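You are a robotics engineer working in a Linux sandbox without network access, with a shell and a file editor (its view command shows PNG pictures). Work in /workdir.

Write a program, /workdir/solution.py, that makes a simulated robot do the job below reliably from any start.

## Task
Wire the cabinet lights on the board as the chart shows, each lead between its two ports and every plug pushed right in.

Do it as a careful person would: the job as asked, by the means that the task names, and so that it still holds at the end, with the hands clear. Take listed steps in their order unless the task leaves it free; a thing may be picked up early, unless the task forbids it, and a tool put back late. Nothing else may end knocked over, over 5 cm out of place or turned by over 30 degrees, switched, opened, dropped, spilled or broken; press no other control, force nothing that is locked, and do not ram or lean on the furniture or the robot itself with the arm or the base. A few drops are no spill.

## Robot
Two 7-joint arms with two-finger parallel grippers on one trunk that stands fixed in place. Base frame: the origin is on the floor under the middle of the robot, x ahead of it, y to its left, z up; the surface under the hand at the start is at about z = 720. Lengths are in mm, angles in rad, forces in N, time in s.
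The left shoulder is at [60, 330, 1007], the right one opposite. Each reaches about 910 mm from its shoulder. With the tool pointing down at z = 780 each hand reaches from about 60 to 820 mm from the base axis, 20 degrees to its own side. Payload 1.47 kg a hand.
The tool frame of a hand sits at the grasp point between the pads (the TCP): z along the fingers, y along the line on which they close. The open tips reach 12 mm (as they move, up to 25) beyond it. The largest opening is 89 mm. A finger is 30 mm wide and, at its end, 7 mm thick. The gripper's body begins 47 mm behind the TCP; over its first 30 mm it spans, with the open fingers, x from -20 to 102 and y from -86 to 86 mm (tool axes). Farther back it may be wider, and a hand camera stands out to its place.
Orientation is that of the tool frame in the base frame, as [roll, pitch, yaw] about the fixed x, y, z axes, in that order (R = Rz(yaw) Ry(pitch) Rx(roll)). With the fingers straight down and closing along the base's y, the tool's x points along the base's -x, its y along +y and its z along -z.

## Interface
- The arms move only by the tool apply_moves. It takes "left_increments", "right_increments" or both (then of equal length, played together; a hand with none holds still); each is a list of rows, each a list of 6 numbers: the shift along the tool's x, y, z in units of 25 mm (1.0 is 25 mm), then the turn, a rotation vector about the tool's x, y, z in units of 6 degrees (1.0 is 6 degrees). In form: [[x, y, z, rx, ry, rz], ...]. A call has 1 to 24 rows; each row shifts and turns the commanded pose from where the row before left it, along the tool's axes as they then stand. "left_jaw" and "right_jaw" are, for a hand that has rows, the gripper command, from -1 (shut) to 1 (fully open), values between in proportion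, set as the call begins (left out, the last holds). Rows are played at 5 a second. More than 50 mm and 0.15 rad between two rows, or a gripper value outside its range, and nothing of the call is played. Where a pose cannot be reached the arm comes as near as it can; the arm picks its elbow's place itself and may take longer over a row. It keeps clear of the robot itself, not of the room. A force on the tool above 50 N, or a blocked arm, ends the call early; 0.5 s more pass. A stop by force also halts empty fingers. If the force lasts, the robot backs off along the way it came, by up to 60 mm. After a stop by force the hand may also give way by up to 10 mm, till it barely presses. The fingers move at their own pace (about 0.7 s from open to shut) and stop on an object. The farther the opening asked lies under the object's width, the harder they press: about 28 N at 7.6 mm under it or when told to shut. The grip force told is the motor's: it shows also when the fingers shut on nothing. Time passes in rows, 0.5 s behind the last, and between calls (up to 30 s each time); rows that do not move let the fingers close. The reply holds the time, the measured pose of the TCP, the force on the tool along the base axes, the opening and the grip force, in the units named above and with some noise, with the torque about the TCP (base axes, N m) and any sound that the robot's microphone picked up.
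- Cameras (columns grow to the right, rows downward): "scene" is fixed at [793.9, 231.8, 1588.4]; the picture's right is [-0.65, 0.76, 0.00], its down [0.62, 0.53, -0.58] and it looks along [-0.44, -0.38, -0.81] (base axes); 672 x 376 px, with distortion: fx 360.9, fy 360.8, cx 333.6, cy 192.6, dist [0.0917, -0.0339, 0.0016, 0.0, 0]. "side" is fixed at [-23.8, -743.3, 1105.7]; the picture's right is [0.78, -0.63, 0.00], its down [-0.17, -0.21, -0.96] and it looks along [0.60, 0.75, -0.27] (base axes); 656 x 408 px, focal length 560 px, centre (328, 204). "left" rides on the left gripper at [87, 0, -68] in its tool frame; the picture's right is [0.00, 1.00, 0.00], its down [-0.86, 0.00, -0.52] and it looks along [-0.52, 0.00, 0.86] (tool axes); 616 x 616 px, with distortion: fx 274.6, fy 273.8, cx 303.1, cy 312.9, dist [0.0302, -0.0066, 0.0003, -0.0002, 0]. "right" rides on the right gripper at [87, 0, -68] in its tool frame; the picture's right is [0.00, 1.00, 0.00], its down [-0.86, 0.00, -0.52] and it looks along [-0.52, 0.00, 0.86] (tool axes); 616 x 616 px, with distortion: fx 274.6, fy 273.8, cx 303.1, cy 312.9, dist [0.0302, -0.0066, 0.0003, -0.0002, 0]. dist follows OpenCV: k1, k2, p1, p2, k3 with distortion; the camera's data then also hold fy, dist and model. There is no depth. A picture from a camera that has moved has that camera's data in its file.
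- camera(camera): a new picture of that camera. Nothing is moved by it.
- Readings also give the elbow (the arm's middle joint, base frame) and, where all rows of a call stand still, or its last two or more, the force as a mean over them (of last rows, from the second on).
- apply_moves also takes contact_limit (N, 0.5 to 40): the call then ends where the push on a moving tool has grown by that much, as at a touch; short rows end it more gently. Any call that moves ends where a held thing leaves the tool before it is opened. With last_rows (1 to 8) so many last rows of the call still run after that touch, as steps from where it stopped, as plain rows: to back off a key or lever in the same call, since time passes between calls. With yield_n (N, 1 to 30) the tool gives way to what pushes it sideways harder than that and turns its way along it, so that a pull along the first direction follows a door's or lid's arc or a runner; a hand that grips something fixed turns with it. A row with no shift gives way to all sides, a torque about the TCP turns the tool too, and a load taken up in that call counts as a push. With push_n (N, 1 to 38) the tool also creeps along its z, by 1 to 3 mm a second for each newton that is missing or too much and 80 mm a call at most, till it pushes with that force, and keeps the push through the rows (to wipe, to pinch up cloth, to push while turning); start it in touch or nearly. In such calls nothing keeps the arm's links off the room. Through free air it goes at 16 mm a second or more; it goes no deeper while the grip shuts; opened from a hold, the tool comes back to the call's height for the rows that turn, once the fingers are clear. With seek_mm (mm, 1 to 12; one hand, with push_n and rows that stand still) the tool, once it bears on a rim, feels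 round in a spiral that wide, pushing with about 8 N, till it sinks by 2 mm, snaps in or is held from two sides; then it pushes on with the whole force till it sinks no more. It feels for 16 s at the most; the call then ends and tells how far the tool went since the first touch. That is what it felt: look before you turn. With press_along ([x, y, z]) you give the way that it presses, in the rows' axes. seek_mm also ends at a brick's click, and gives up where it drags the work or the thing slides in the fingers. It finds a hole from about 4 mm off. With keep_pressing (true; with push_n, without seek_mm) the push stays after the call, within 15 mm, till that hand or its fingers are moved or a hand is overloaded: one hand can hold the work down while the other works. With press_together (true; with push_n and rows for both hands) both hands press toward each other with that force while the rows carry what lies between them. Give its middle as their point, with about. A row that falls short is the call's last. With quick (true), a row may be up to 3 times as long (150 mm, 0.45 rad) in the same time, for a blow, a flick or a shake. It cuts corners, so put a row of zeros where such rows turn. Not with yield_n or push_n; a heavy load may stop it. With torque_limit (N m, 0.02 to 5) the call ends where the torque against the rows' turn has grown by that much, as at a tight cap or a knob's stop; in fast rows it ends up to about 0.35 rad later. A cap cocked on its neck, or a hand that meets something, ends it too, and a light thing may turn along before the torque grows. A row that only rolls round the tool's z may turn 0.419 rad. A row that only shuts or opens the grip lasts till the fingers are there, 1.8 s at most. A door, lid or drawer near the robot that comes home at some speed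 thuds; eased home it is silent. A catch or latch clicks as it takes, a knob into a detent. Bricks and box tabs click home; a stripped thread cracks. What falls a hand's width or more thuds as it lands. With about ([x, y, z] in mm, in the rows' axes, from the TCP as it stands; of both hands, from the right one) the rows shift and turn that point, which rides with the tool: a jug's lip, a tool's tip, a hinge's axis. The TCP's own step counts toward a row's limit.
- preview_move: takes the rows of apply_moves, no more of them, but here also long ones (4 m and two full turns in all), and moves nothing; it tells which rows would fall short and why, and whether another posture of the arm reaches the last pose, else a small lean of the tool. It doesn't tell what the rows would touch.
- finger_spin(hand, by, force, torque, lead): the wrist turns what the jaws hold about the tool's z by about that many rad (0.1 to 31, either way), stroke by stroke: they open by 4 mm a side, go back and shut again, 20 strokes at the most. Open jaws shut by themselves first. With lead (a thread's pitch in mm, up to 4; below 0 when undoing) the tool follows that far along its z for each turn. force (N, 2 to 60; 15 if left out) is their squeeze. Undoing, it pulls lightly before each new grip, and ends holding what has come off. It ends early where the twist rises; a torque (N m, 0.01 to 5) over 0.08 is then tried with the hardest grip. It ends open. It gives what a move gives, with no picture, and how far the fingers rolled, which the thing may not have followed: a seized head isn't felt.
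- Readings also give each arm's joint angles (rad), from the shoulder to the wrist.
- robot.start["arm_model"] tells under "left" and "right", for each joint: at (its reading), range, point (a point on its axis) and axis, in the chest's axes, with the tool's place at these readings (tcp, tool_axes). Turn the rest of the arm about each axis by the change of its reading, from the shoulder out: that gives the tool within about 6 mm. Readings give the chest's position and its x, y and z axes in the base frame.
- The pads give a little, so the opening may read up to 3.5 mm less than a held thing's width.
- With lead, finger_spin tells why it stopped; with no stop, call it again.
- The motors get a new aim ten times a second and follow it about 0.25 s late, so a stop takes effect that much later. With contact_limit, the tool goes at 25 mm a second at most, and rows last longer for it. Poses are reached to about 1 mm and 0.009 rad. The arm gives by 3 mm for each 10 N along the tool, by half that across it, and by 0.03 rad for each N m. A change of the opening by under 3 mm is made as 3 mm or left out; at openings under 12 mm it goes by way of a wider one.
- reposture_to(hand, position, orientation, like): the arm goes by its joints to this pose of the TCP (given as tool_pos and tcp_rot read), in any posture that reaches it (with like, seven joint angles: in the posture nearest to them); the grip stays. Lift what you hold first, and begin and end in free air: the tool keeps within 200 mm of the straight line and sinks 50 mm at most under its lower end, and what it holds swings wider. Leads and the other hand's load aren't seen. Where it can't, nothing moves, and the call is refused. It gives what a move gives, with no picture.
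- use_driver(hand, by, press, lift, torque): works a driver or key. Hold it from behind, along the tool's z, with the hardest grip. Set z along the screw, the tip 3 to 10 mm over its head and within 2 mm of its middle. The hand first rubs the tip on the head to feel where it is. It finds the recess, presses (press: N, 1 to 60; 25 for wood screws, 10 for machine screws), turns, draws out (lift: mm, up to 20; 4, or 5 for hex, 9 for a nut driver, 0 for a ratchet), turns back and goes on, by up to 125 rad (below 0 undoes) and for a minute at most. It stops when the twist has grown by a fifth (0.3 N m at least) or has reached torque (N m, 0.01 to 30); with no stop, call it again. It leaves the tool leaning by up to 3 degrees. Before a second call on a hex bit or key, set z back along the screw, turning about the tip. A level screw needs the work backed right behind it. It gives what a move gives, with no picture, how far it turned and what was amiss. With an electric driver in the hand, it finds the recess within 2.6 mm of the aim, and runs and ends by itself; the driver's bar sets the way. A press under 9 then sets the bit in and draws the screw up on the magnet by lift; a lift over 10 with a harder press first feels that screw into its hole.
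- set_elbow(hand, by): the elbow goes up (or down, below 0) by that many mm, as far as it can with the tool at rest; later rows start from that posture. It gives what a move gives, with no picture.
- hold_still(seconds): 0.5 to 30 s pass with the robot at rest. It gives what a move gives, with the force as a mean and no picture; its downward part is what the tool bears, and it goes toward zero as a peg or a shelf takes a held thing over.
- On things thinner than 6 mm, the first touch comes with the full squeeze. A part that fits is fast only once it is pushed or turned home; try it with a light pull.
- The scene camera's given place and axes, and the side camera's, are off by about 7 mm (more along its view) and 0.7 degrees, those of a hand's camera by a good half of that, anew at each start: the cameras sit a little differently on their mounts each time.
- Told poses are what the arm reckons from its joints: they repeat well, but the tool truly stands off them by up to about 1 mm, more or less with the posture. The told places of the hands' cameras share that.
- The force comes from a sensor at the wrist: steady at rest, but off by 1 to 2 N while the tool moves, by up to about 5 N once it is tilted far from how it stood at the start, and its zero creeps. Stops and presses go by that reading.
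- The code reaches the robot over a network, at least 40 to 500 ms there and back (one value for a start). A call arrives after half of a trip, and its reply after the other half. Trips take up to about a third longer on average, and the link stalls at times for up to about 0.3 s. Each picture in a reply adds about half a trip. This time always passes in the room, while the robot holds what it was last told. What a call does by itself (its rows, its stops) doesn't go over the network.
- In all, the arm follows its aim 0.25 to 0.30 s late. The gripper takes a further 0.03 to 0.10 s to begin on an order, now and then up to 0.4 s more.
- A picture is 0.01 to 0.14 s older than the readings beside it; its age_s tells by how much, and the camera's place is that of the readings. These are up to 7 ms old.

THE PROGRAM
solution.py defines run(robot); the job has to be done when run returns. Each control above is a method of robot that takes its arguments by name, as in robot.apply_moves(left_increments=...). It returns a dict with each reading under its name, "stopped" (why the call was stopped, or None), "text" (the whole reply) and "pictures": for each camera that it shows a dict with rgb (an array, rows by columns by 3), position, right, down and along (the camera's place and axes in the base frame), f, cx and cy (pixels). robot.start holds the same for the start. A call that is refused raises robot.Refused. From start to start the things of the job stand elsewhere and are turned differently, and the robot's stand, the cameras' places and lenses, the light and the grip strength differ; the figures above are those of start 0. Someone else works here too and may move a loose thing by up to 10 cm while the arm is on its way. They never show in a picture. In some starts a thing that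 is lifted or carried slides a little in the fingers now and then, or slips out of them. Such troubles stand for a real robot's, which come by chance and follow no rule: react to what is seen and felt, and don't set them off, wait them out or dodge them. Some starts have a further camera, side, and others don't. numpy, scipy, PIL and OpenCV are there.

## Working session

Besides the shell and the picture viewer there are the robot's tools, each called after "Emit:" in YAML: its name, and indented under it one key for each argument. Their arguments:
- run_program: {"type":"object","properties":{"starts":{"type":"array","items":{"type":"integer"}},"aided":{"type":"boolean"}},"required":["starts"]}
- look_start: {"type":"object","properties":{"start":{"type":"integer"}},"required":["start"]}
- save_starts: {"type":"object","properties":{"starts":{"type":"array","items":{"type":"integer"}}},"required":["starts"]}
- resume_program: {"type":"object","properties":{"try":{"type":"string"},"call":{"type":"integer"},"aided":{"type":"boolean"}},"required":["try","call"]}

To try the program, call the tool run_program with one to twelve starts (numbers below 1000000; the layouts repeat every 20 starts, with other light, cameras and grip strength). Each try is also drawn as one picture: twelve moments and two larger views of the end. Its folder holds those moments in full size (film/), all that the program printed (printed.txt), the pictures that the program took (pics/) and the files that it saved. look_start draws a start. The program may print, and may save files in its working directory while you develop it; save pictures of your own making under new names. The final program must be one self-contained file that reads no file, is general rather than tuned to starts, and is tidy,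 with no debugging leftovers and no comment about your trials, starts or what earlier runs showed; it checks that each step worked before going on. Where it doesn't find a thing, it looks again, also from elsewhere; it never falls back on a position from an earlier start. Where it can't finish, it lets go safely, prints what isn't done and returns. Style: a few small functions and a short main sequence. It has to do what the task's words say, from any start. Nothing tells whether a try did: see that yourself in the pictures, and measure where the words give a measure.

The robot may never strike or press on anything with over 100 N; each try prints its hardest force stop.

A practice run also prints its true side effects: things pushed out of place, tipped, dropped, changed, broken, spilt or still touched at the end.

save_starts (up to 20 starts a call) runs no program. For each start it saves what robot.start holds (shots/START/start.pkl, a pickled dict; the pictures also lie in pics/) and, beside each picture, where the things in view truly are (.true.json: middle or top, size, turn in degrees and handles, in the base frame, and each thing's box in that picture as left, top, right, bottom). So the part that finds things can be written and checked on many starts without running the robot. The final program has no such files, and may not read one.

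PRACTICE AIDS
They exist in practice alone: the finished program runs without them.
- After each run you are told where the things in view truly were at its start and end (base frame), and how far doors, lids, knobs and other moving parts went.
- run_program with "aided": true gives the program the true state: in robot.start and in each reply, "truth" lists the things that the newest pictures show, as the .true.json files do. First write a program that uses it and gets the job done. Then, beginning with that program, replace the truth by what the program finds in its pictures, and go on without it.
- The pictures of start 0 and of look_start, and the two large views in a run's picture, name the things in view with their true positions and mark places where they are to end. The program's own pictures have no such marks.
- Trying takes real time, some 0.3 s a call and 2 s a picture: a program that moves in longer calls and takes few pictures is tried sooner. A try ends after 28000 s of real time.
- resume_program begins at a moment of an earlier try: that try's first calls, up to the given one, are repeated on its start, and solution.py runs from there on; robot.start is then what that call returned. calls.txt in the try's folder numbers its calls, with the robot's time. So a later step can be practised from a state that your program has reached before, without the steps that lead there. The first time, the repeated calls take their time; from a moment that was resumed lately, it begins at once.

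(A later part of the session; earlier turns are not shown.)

Emit:
run_program:
  starts: [7301,15842,23463,31106,48770,52391,66012,70935,81256,94417,128458,503619]

```text
start 7301: the program ran to its end; ended at 722 s after 571 calls; force stops 0; side effects: none; picture: runs/027_start7301/film.png
truly, at the start (base frame, mm): red lead middle [604.0, 192.0, 735.0]; red plug middle [678.0, 223.0, 738.0], turned -93.0 degrees; red plug middle [674.0, 153.0, 738.0], turned -93.0 degrees; yellow lead middle [597.0, 82.0, 735.0]; yellow plug middle [672.0, 113.0, 738.0], turned -93.0 degrees; yellow plug middle [668.0, 43.0, 738.0], turned -93.0 degrees; blue lead middle [542.0, -305.0, 735.0]; blue plug middle [652.0, -237.0, 738.0], turned -93.0 degrees; blue plug middle [643.0, -386.0, 738.0], turned -93.0 degrees; green lead middle [567.0, -146.0, 735.0]; green plug middle [659.0, -107.0, 738.0], turned -93.0 degrees; green plug middle [654.0, -197.0, 738.0], turned -93.0 degrees; black lead middle [591.0, -28.0, 735.0]; black plug middle [665.0, 3.0, 738.0], turned -93.0 degrees; black plug middle [661.0, -67.0, 738.0], turned -93.0 degrees; lighting board middle [633.0, -80.0, 767.0], turned -93.0 degrees
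truly, at the end (base frame, mm): red lead middle [632.0, 112.0, 770.0]; red plug middle [705.0, 141.0, 777.0], turned -93.0 degrees; red plug middle [703.0, 76.0, 777.0], turned -93.0 degrees; yellow lead middle [626.0, -1.0, 769.0]; yellow plug middle [700.0, 26.0, 777.0], turned -94.0 degrees; yellow plug middle [695.0, -37.0, 777.0], turned -93.0 degrees; blue lead middle [608.0, -217.0, 760.0]; blue plug middle [694.0, -75.0, 777.0], turned -92.0 degrees; blue plug middle [677.0, -367.0, 777.0], turned -95.0 degrees; green lead middle [611.0, -200.0, 757.0]; green plug middle [692.0, -113.0, 777.0], turned -92.0 degrees; green plug middle [681.0, -295.0, 777.0], turned -95.0 degrees; black lead middle [616.0, -183.0, 769.0]; black plug middle [690.0, -151.0, 777.0], turned -94.0 degrees; black plug middle [685.0, -224.0, 777.0], turned -93.0 degrees; lighting board middle [633.0, -80.0, 767.0], turned -93.0 degrees
All leads are plugged in.

start 15842: the program ran to its end; ended at 728 s after 553 calls; force stops 0; side effects: none; picture: runs/027_start15842/film.png
truly, at the start (base frame, mm): red lead middle [392.0, 357.0, 735.0]; red plug middle [464.0, 392.0, 738.0], turned -89.0 degrees; red plug middle [465.0, 322.0, 738.0], turned -89.0 degrees; yellow lead middle [394.0, 247.0, 735.0]; yellow plug middle [466.0, 282.0, 738.0], turned -89.0 degrees; yellow plug middle [467.0, 212.0, 738.0], turned -89.0 degrees; blue lead middle [366.0, -144.0, 735.0]; blue plug middle [471.0, -68.0, 738.0], turned -89.0 degrees; blue plug middle [473.0, -217.0, 738.0], turned -89.0 degrees; green lead middle [380.0, 16.0, 735.0]; green plug middle [469.0, 62.0, 738.0], turned -89.0 degrees; green plug middle [470.0, -28.0, 738.0], turned -89.0 degrees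; black lead middle [395.0, 137.0, 735.0]; black plug middle [467.0, 172.0, 738.0], turned -89.0 degrees; black plug middle [468.0, 102.0, 738.0], turned -89.0 degrees; lighting board middle [441.0, 87.0, 767.0], turned -89.0 degrees
truly, at the end (base frame, mm): red lead middle [427.0, 279.0, 770.0]; red plug middle [499.0, 313.0, 777.0], turned -89.0 degrees; red plug middle [500.0, 248.0, 777.0], turned -89.0 degrees; yellow lead middle [428.0, 165.0, 769.0]; yellow plug middle [499.0, 198.0, 777.0], turned -90.0 degrees; yellow plug middle [501.0, 135.0, 777.0], turned -89.0 degrees; blue lead middle [427.0, -51.0, 761.0]; blue plug middle [502.0, 97.0, 777.0], turned -88.0 degrees; blue plug middle [506.0, -196.0, 777.0], turned -90.0 degrees; green lead middle [427.0, -33.0, 757.0]; green plug middle [502.0, 59.0, 777.0], turned -88.0 degrees; green plug middle [504.0, -124.0, 777.0], turned -91.0 degrees; black lead middle [432.0, -17.0, 768.0]; black plug middle [503.0, 21.0, 777.0], turned -90.0 degrees; black plug middle [504.0, -52.0, 777.0], turned -89.0 degrees; lighting board middle [441.0, 87.0, 767.0], turned -89.0 degrees
All leads are plugged in.

start 23463: the program ran to its end; ended at 720 s after 579 calls; force stops 0; side effects: none; picture: runs/027_start23463/film.png
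truly, at the start (base frame, mm): red lead middle [475.0, 216.0, 735.0]; red plug middle [546.0, 252.0, 738.0], turned -89.0 degrees; red plug middle [548.0, 182.0, 738.0], turned -89.0 degrees; yellow lead middle [477.0, 106.0, 735.0]; yellow plug middle [549.0, 142.0, 738.0], turned -89.0 degrees; yellow plug middle [550.0, 72.0, 738.0], turned -89.0 degrees; blue lead middle [452.0, -285.0, 735.0]; blue plug middle [556.0, -208.0, 738.0], turned -89.0 degrees; blue plug middle [559.0, -357.0, 738.0], turned -89.0 degrees; green lead middle [465.0, -124.0, 735.0]; green plug middle [553.0, -78.0, 738.0], turned -89.0 degrees; green plug middle [555.0, -167.0, 738.0], turned -89.0 degrees; black lead middle [479.0, -4.0, 735.0]; black plug middle [551.0, 32.0, 738.0], turned -89.0 degrees; black plug middle [552.0, -38.0, 738.0], turned -89.0 degrees; lighting board middle [525.0, -53.0, 767.0], turned -89.0 degrees
truly, at the end (base frame, mm): red lead middle [509.0, 139.0, 770.0]; red plug middle [580.0, 173.0, 777.0], turned -89.0 degrees; red plug middle [582.0, 108.0, 777.0], turned -89.0 degrees; yellow lead middle [512.0, 25.0, 769.0]; yellow plug middle [582.0, 58.0, 777.0], turned -90.0 degrees; yellow plug middle [585.0, -5.0, 777.0], turned -89.0 degrees; blue lead middle [511.0, -192.0, 760.0]; blue plug middle [585.0, -44.0, 777.0], turned -87.0 degrees; blue plug middle [591.0, -335.0, 777.0], turned -91.0 degrees; green lead middle [512.0, -174.0, 757.0]; green plug middle [587.0, -81.0, 777.0], turned -88.0 degrees; green plug middle [589.0, -263.0, 776.0], turned -90.0 degrees; black lead middle [516.0, -157.0, 769.0]; black plug middle [587.0, -119.0, 777.0], turned -89.0 degrees; black plug middle [589.0, -192.0, 777.0], turned -89.0 degrees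; lighting board middle [525.0, -53.0, 767.0], turned -89.0 degrees
All leads are plugged in.

start 31106: the program ran to its end; ended at 678 s after 572 calls; force stops 0; side effects: none; picture: runs/027_start31106/film.png
truly, at the start (base frame, mm): red lead middle [598.0, 324.0, 735.0]; red plug middle [672.0, 356.0, 738.0], turned -92.0 degrees; red plug middle [669.0, 286.0, 738.0], turned -92.0 degrees; yellow lead middle [594.0, 214.0, 735.0]; yellow plug middle [668.0, 246.0, 738.0], turned -92.0 degrees; yellow plug middle [665.0, 176.0, 738.0], turned -92.0 degrees; blue lead middle [546.0, -175.0, 735.0]; blue plug middle [655.0, -104.0, 738.0], turned -92.0 degrees; blue plug middle [649.0, -253.0, 738.0], turned -92.0 degrees; green lead middle [568.0, -15.0, 735.0]; green plug middle [659.0, 26.0, 738.0], turned -92.0 degrees; green plug middle [656.0, -64.0, 738.0], turned -92.0 degrees; black lead middle [590.0, 104.0, 735.0]; black plug middle [663.0, 136.0, 738.0], turned -92.0 degrees; black plug middle [661.0, 66.0, 738.0], turned -92.0 degrees; lighting board middle [633.0, 52.0, 767.0], turned -92.0 degrees
truly, at the end (base frame, mm): red lead middle [628.0, 245.0, 769.0]; red plug middle [702.0, 275.0, 777.0], turned -92.0 degrees; red plug middle [698.0, 210.0, 777.0], turned -92.0 degrees; yellow lead middle [624.0, 131.0, 769.0]; yellow plug middle [698.0, 160.0, 777.0], turned -93.0 degrees; yellow plug middle [694.0, 97.0, 777.0], turned -92.0 degrees; blue lead middle [611.0, -85.0, 760.0]; blue plug middle [694.0, 59.0, 777.0], turned -91.0 degrees; blue plug middle [682.0, -233.0, 777.0], turned -94.0 degrees; green lead middle [612.0, -68.0, 757.0]; green plug middle [692.0, 21.0, 777.0], turned -91.0 degrees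; green plug middle [686.0, -161.0, 777.0], turned -94.0 degrees; black lead middle [617.0, -51.0, 768.0]; black plug middle [690.0, -17.0, 777.0], turned -93.0 degrees; black plug middle [687.0, -90.0, 777.0], turned -92.0 degrees; lighting board middle [632.0, 52.0, 767.0], turned -92.0 degrees
All leads are plugged in.

start 48770: the program ran to its end; ended at 717 s after 574 calls; force stops 0; side effects: none; picture: runs/027_start48770/film.png
truly, at the start (base frame, mm): red lead middle [407.0, 162.0, 735.0]; red plug middle [482.0, 193.0, 738.0], turned -94.0 degrees; red plug middle [477.0, 123.0, 738.0], turned -93.0 degrees; yellow lead middle [400.0, 53.0, 735.0]; yellow plug middle [475.0, 83.0, 738.0], turned -94.0 degrees; yellow plug middle [470.0, 13.0, 738.0], turned -93.0 degrees; blue lead middle [343.0, -335.0, 735.0]; blue plug middle [453.0, -267.0, 738.0], turned -94.0 degrees; blue plug middle [444.0, -416.0, 738.0], turned -94.0 degrees; green lead middle [369.0, -176.0, 735.0]; green plug middle [461.0, -137.0, 738.0], turned -94.0 degrees; green plug middle [456.0, -227.0, 738.0], turned -94.0 degrees; black lead middle [394.0, -57.0, 735.0]; black plug middle [468.0, -27.0, 738.0], turned -94.0 degrees; black plug middle [464.0, -97.0, 738.0], turned -93.0 degrees; lighting board middle [436.0, -110.0, 767.0], turned -94.0 degrees
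truly, at the end (base frame, mm): red lead middle [435.0, 82.0, 769.0]; red plug middle [508.0, 111.0, 777.0], turned -94.0 degrees; red plug middle [506.0, 46.0, 777.0], turned -94.0 degrees; yellow lead middle [428.0, -32.0, 769.0]; yellow plug middle [501.0, -4.0, 777.0], turned -94.0 degrees; yellow plug middle [498.0, -67.0, 777.0], turned -93.0 degrees; blue lead middle [410.0, -247.0, 760.0]; blue plug middle [496.0, -106.0, 777.0], turned -92.0 degrees; blue plug middle [477.0, -397.0, 777.0], turned -95.0 degrees; green lead middle [412.0, -230.0, 757.0]; green plug middle [494.0, -143.0, 777.0], turned -93.0 degrees; green plug middle [482.0, -325.0, 777.0], turned -95.0 degrees; black lead middle [418.0, -213.0, 769.0]; black plug middle [492.0, -181.0, 777.0], turned -94.0 degrees; black plug middle [487.0, -254.0, 777.0], turned -93.0 degrees; lighting board middle [435.0, -110.0, 767.0], turned -94.0 degrees
All leads are plugged in.

start 52391: the program ran to its end; ended at 821 s after 566 calls; force stops 0; side effects: none; picture: runs/027_start52391/film.png
truly, at the start (base frame, mm): red lead middle [596.0, 363.0, 735.0]; red plug middle [668.0, 398.0, 738.0], turned -89.0 degrees; red plug middle [669.0, 328.0, 738.0], turned -89.0 degrees; yellow lead middle [598.0, 253.0, 735.0]; yellow plug middle [670.0, 288.0, 738.0], turned -89.0 degrees; yellow plug middle [671.0, 218.0, 738.0], turned -89.0 degrees; blue lead middle [570.0, -138.0, 735.0]; blue plug middle [675.0, -62.0, 738.0], turned -89.0 degrees; blue plug middle [677.0, -211.0, 738.0], turned -89.0 degrees; green lead middle [584.0, 22.0, 735.0]; green plug middle [673.0, 68.0, 738.0], turned -89.0 degrees; green plug middle [674.0, -22.0, 738.0], turned -89.0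 degrees; black lead middle [600.0, 143.0, 735.0]; black plug middle [672.0, 178.0, 738.0], turned -89.0 degrees; black plug middle [673.0, 108.0, 738.0], turned -89.0 degrees; lighting board middle [646.0, 93.0, 767.0], turned -89.0 degrees
truly, at the end (base frame, mm): red lead middle [631.0, 285.0, 769.0]; red plug middle [702.0, 319.0, 777.0], turned -89.0 degrees; red plug middle [704.0, 254.0, 777.0], turned -89.0 degrees; yellow lead middle [631.0, 171.0, 768.0]; yellow plug middle [703.0, 204.0, 777.0], turned -90.0 degrees; yellow plug middle [704.0, 141.0, 777.0], turned -89.0 degrees; blue lead middle [630.0, -45.0, 761.0]; blue plug middle [705.0, 102.0, 777.0], turned -87.0 degrees; blue plug middle [709.0, -189.0, 777.0], turned -91.0 degrees; green lead middle [630.0, -28.0, 757.0]; green plug middle [706.0, 64.0, 777.0], turned -88.0 degrees; green plug middle [708.0, -117.0, 776.0], turned -91.0 degrees; black lead middle [635.0, -12.0, 768.0]; black plug middle [706.0, 27.0, 776.0], turned -90.0 degrees; black plug middle [707.0, -46.0, 777.0], turned -89.0 degrees; lighting board middle [645.0, 93.0, 767.0], turned -89.0 degrees
All leads are plugged in.

start 66012: the program ran to its end; ended at 972 s after 571 calls; force stops 0; side effects: none; picture: runs/027_start66012/film.png
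truly, at the start (base frame, mm): red lead middle [522.0, 287.0, 735.0]; red plug middle [593.0, 326.0, 738.0], turned -87.0 degrees; red plug middle [596.0, 256.0, 738.0], turned -87.0 degrees; yellow lead middle [528.0, 178.0, 735.0]; yellow plug middle [599.0, 216.0, 738.0], turned -87.0 degrees; yellow plug middle [602.0, 146.0, 738.0], turned -87.0 degrees; blue lead middle [516.0, -214.0, 735.0]; blue plug middle [618.0, -133.0, 738.0], turned -87.0 degrees; blue plug middle [626.0, -283.0, 738.0], turned -87.0 degrees; green lead middle [524.0, -53.0, 735.0]; green plug middle [611.0, -4.0, 738.0], turned -87.0 degrees; green plug middle [615.0, -93.0, 738.0], turned -87.0 degrees; black lead middle [534.0, 68.0, 735.0]; black plug middle [605.0, 106.0, 738.0], turned -87.0 degrees; black plug middle [608.0, 36.0, 738.0], turned -87.0 degrees; lighting board middle [582.0, 20.0, 767.0], turned -87.0 degrees
truly, at the end (base frame, mm): red lead middle [559.0, 212.0, 769.0]; red plug middle [630.0, 248.0, 777.0], turned -87.0 degrees; red plug middle [632.0, 183.0, 777.0], turned -87.0 degrees; yellow lead middle [565.0, 98.0, 768.0]; yellow plug middle [635.0, 133.0, 777.0], turned -87.0 degrees; yellow plug middle [639.0, 70.0, 777.0], turned -87.0 degrees; blue lead middle [572.0, -119.0, 760.0]; blue plug middle [641.0, 32.0, 777.0], turned -86.0 degrees; blue plug middle [656.0, -260.0, 777.0], turned -89.0 degrees; green lead middle [572.0, -101.0, 757.0]; green plug middle [643.0, -6.0, 777.0], turned -86.0 degrees; green plug middle [652.0, -188.0, 776.0], turned -89.0 degrees; black lead middle [576.0, -84.0, 768.0]; black plug middle [645.0, -44.0, 777.0], turned -87.0 degrees; black plug middle [649.0, -117.0, 777.0], turned -87.0 degrees; lighting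 board middle [581.0, 20.0, 767.0], turned -87.0 degrees
All leads are plugged in.

start 70935: the program ran to its end; ended at 705 s after 566 calls; force stops 0; side effects: none; picture: runs/027_start70935/film.png
truly, at the start (base frame, mm): red lead middle [526.0, 290.0, 735.0]; red plug middle [598.0, 325.0, 738.0], turned -89.0 degrees; red plug middle [599.0, 255.0, 738.0], turned -89.0 degrees; yellow lead middle [527.0, 180.0, 735.0]; yellow plug middle [599.0, 215.0, 738.0], turned -89.0 degrees; yellow plug middle [600.0, 145.0, 738.0], turned -89.0 degrees; blue lead middle [499.0, -211.0, 735.0]; blue plug middle [603.0, -135.0, 738.0], turned -89.0 degrees; blue plug middle [605.0, -285.0, 738.0], turned -89.0 degrees; green lead middle [513.0, -51.0, 735.0]; green plug middle [602.0, -5.0, 738.0], turned -89.0 degrees; green plug middle [603.0, -95.0, 738.0], turned -89.0 degrees; black lead middle [528.0, 70.0, 735.0]; black plug middle [600.0, 105.0, 738.0], turned -89.0 degrees; black plug middle [601.0, 35.0, 738.0], turned -89.0 degrees; lighting board middle [574.0, 20.0, 767.0], turned -89.0 degrees
truly, at the end (base frame, mm): red lead middle [560.0, 212.0, 770.0]; red plug middle [631.0, 246.0, 777.0], turned -89.0 degrees; red plug middle [633.0, 181.0, 777.0], turned -89.0 degrees; yellow lead middle [561.0, 98.0, 769.0]; yellow plug middle [632.0, 131.0, 777.0], turned -90.0 degrees; yellow plug middle [634.0, 68.0, 777.0], turned -89.0 degrees; blue lead middle [559.0, -117.0, 759.0]; blue plug middle [634.0, 29.0, 777.0], turned -87.0 degrees; blue plug middle [637.0, -263.0, 777.0], turned -91.0 degrees; green lead middle [560.0, -101.0, 757.0]; green plug middle [635.0, -9.0, 777.0], turned -88.0 degrees; green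 plug middle [637.0, -191.0, 777.0], turned -91.0 degrees; black lead middle [564.0, -84.0, 768.0]; black plug middle [635.0, -46.0, 777.0], turned -90.0 degrees; black plug middle [637.0, -119.0, 777.0], turned -89.0 degrees; lighting board middle [574.0, 20.0, 767.0], turned -89.0 degrees
All leads are plugged in.

start 81256: the program ran to its end; ended at 740 s after 576 calls; force stops 0; side effects: none; picture: runs/027_start81256/film.png
truly, at the start (base frame, mm): red lead middle [508.0, 154.0, 735.0]; red plug middle [583.0, 183.0, 738.0], turned -94.0 degrees; red plug middle [578.0, 114.0, 738.0], turned -94.0 degrees; yellow lead middle [500.0, 44.0, 735.0]; yellow plug middle [575.0, 74.0, 738.0], turned -94.0 degrees; yellow plug middle [570.0, 4.0, 738.0], turned -94.0 degrees; blue lead middle [439.0, -343.0, 735.0]; blue plug middle [550.0, -276.0, 738.0], turned -94.0 degrees; blue plug middle [539.0, -425.0, 738.0], turned -94.0 degrees; green lead middle [467.0, -184.0, 735.0]; green plug middle [559.0, -146.0, 738.0], turned -94.0 degrees; green plug middle [553.0, -235.0, 738.0], turned -94.0 degrees; black lead middle [492.0, -66.0, 735.0]; black plug middle [567.0, -36.0, 738.0], turned -94.0 degrees; black plug middle [562.0, -106.0, 738.0], turned -94.0 degrees; lighting board middle [534.0, -119.0, 767.0], turned -94.0 degrees
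truly, at the end (base frame, mm): red lead middle [536.0, 74.0, 770.0]; red plug middle [610.0, 101.0, 777.0], turned -94.0 degrees; red plug middle [605.0, 36.0, 777.0], turned -94.0 degrees; yellow lead middle [527.0, -40.0, 769.0]; yellow plug middle [601.0, -13.0, 777.0], turned -95.0 degrees; yellow plug middle [596.0, -76.0, 777.0], turned -94.0 degrees; blue lead middle [507.0, -256.0, 760.0]; blue plug middle [595.0, -115.0, 777.0], turned -92.0 degrees; blue plug middle [573.0, -406.0, 777.0], turned -96.0 degrees; green lead middle [509.0, -238.0, 757.0]; green plug middle [592.0, -153.0, 777.0], turned -93.0 degrees; green plug middle [578.0, -334.0, 776.0], turned -96.0 degrees; black lead middle [515.0, -222.0, 769.0]; black plug middle [590.0, -190.0, 777.0], turned -95.0 degrees; black plug middle [584.0, -263.0, 777.0], turned -94.0 degrees; lighting board middle [533.0, -119.0, 767.0], turned -94.0 degrees
All leads are plugged in.

start 94417: the program ran to its end; ended at 763 s after 573 calls; force stops 0; side effects: none; picture: runs/027_start94417/film.png
truly, at the start (base frame, mm): red lead middle [444.0, 263.0, 735.0]; red plug middle [517.0, 295.0, 738.0], turned -92.0 degrees; red plug middle [515.0, 225.0, 738.0], turned -92.0 degrees; yellow lead middle [440.0, 153.0, 735.0]; yellow plug middle [514.0, 185.0, 738.0], turned -92.0 degrees; yellow plug middle [512.0, 115.0, 738.0], turned -92.0 degrees; blue lead middle [395.0, -237.0, 735.0]; blue plug middle [503.0, -165.0, 738.0], turned -92.0 degrees; blue plug middle [499.0, -315.0, 738.0], turned -92.0 degrees; green lead middle [416.0, -77.0, 735.0]; green plug middle [507.0, -35.0, 738.0], turned -92.0 degrees; green plug middle [504.0, -125.0, 738.0], turned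 -92.0 degrees; black lead middle [437.0, 42.0, 735.0]; black plug middle [510.0, 75.0, 738.0], turned -92.0 degrees; black plug middle [508.0, 5.0, 738.0], turned -92.0 degrees; lighting board middle [481.0, -9.0, 767.0], turned -92.0 degrees
truly, at the end (base frame, mm): red lead middle [475.0, 184.0, 769.0]; red plug middle [548.0, 214.0, 777.0], turned -92.0 degrees; red plug middle [546.0, 149.0, 777.0], turned -92.0 degrees; yellow lead middle [471.0, 70.0, 769.0]; yellow plug middle [544.0, 99.0, 777.0], turned -92.0 degrees; yellow plug middle [542.0, 36.0, 777.0], turned -92.0 degrees; blue lead middle [459.0, -146.0, 760.0]; blue plug middle [541.0, -2.0, 777.0], turned -90.0 degrees; blue plug middle [531.0, -294.0, 777.0], turned -94.0 degrees; green lead middle [461.0, -129.0, 757.0]; green plug middle [540.0, -40.0, 777.0], turned -91.0 degrees; green plug middle [534.0, -222.0, 777.0], turned -93.0 degrees; black lead middle [466.0, -113.0, 768.0]; black plug middle [539.0, -78.0, 777.0], turned -92.0 degrees; black plug middle [537.0, -151.0, 777.0], turned -92.0 degrees; lighting board middle [480.0, -9.0, 767.0], turned -92.0 degrees
All leads are plugged in.

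start 128458: the program ran to its end; ended at 692 s after 573 calls; force stops 0; side effects: none; picture: runs/027_start128458/film.png
truly, at the start (base frame, mm): red lead middle [502.0, 307.0, 735.0]; red plug middle [573.0, 343.0, 738.0], turned -89.0 degrees; red plug middle [575.0, 273.0, 738.0], turned -89.0 degrees; yellow lead middle [503.0, 197.0, 735.0]; yellow plug middle [575.0, 233.0, 738.0], turned -89.0 degrees; yellow plug middle [576.0, 163.0, 738.0], turned -89.0 degrees; blue lead middle [477.0, -194.0, 735.0]; blue plug middle [581.0, -117.0, 738.0], turned -89.0 degrees; blue plug middle [583.0, -267.0, 738.0], turned -89.0 degrees; green lead middle [490.0, -34.0, 735.0]; green plug middle [579.0, 13.0, 738.0], turned -89.0 degrees; green plug middle [580.0, -77.0, 738.0], turned -89.0 degrees; black lead middle [505.0, 87.0, 735.0]; black plug middle [577.0, 123.0, 738.0], turned -89.0 degrees; black plug middle [578.0, 53.0, 738.0], turned -89.0 degrees; lighting board middle [551.0, 37.0, 767.0], turned -89.0 degrees
truly, at the end (base frame, mm): red lead middle [536.0, 229.0, 770.0]; red plug middle [607.0, 263.0, 777.0], turned -89.0 degrees; red plug middle [609.0, 198.0, 777.0], turned -89.0 degrees; yellow lead middle [538.0, 116.0, 769.0]; yellow plug middle [610.0, 148.0, 777.0], turned -90.0 degrees; yellow plug middle [611.0, 85.0, 777.0], turned -89.0 degrees; blue lead middle [536.0, -101.0, 759.0]; blue plug middle [611.0, 47.0, 777.0], turned -87.0 degrees; blue plug middle [615.0, -245.0, 777.0], turned -91.0 degrees; green lead middle [537.0, -84.0, 757.0]; green plug middle [612.0, 9.0, 777.0], turned -88.0 degrees; green plug middle [615.0, -173.0, 777.0], turned -91.0 degrees; black lead middle [541.0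, -67.0, 768.0]; black plug middle [612.0, -29.0, 777.0], turned -90.0 degrees; black plug middle [613.0, -102.0, 777.0], turned -89.0 degrees; lighting board middle [551.0, 37.0, 767.0], turned -89.0 degrees
All leads are plugged in.

start 503619: the program ran to its end; ended at 868 s after 584 calls; force stops 0; side effects: none; picture: runs/027_start503619/film.png
truly, at the start (base frame, mm): red lead middle [509.0, 288.0, 735.0]; red plug middle [582.0, 322.0, 738.0], turned -91.0 degrees; red plug middle [581.0, 252.0, 738.0], turned -91.0 degrees; yellow lead middle [508.0, 178.0, 735.0]; yellow plug middle [581.0, 212.0, 738.0], turned -91.0 degrees; yellow plug middle [580.0, 142.0, 738.0], turned -91.0 degrees; blue lead middle [470.0, -212.0, 735.0]; blue plug middle [576.0, -138.0, 738.0], turned -91.0 degrees; blue plug middle [574.0, -288.0, 738.0], turned -91.0 degrees; green lead middle [488.0, -52.0, 735.0]; green plug middle [578.0, -8.0, 738.0], turned -91.0 degrees; green plug middle [577.0, -98.0, 738.0], turned -91.0 degrees; black lead middle [507.0, 68.0, 735.0]; black plug middle [580.0, 102.0, 738.0], turned -91.0 degrees; black plug middle [579.0, 32.0, 738.0], turned -91.0 degrees; lighting board middle [551.0, 17.0, 767.0], turned -91.0 degrees
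truly, at the end (base frame, mm): red lead middle [541.0, 210.0, 769.0]; red plug middle [614.0, 242.0, 777.0], turned -91.0 degrees; red plug middle [612.0, 177.0, 777.0], turned -91.0 degrees; yellow lead middle [540.0, 96.0, 768.0]; yellow plug middle [612.0, 127.0, 777.0], turned -91.0 degrees; yellow plug middle [612.0, 64.0, 777.0], turned -91.0 degrees; blue lead middle [532.0, -120.0, 760.0]; blue plug middle [612.0, 25.0, 777.0], turned -90.0 degrees; blue plug middle [607.0, -267.0, 777.0], turned -93.0 degrees; green lead middle [533.0, -103.0, 757.0]; green plug middle [611.0, -13.0, 777.0], turned -90.0 degrees; green plug middle [608.0, -195.0, 777.0], turned -92.0 degrees; black lead middle [538.0, -86.0, 768.0]; black plug middle [611.0, -50.0, 777.0], turned -91.0 degrees; black plug middle [610.0, -123.0, 777.0], turned -91.0 degrees; lighting board middle [550.0, 18.0, 767.0], turned -91.0 degrees
All leads are plugged in.
```

View /workdir/runs/027_start81256/film.png

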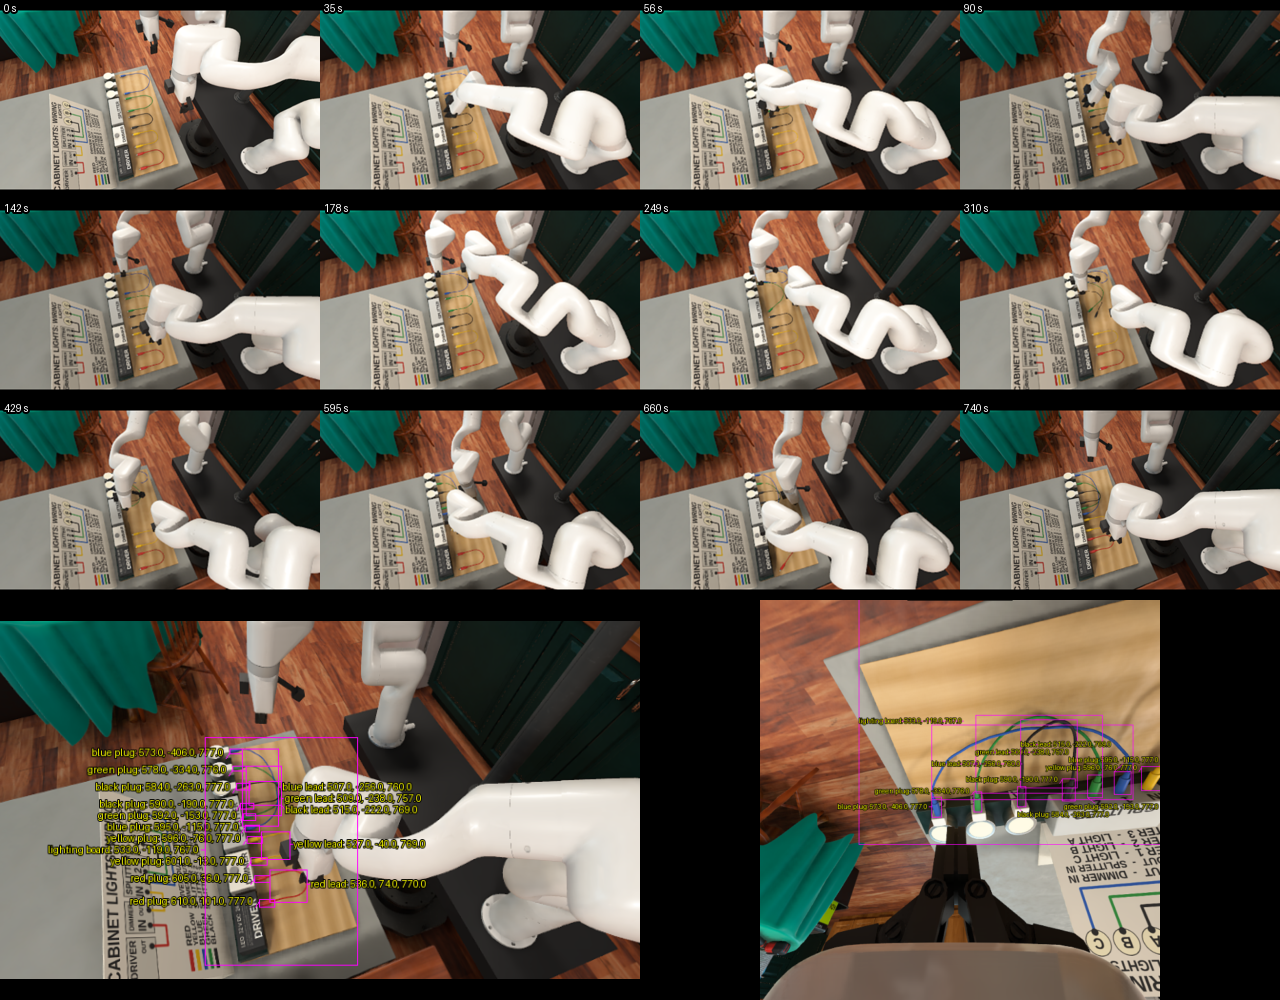

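```bash
cd /workdir; md5sum solution.py final_027.py runs/027_start81256/solution.py; cat runs/027_*/printed.txt | sort | uniq -c; ls -d runs/* | head -12; for d in runs/00[0-3]*; do echo $d $(tail -c 100 $d/printed.txt | tr '\n' ' '); done | head -8
```

```text
ad21b3b34a1b034d473d705fedd38a84  solution.py
ad21b3b34a1b034d473d705fedd38a84  final_027.py
ad21b3b34a1b034d473d705fedd38a84  runs/027_start81256/solution.py
     12 All leads are plugged in.
runs/002_start0
runs/003_start0
runs/003_start10
runs/003_start11
runs/003_start2
runs/003_start6
runs/003_start7
runs/004_start0
runs/005_start0
runs/006_start0
runs/006_start1
runs/006_start10
runs/002_start0 181. 1000. ] err [-1.3 -1. -0.9] [-0.004 -0.002 -0.002] F [-0.1 0. 0. ] gap 88.8 None 47.5 []
runs/003_start0 0. -330. 1000.] err [-1.3 0.6 -0.2] [ 0.003 -0.008 -0.001] F [ 0.5 -0.4 0.3] gap 0.0 None 85.8 []
runs/003_start10 0. -330. 1000.] err [ 0.2 0.2 -0.4] [ 0.002 0.001 -0.002] F [ 0.1 -0.1 0.4] gap 0.0 None 97.1 []
runs/003_start11 0. -330. 1000.] err [ 0.5 -0.3 1.4] [ 0.003 -0.001 0.006] F [-0.2 0. 0.4] gap 0.0 None 87.2 []
runs/003_start2 380. -330. 1000.] err [-1.4 -0.4 -0.8] [ 0.003 -0.003 0. ] F [0. 0.1 0.1] gap 0.0 None 82.4 []
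runs/003_start6 0. -330. 1000.] err [-1. 1. -0.6] [ 0.001 -0.002 -0.006] F [ 0.3 -0.3 -0.4] gap 0.0 None 98.6 []
runs/003_start7 0. -330. 1000.] err [ 0. -0.2 0. ] [-0.002 -0.002 0.001] F [ 0.6 -0.2 -0.1] gap 0.0 None 94.3 []
```

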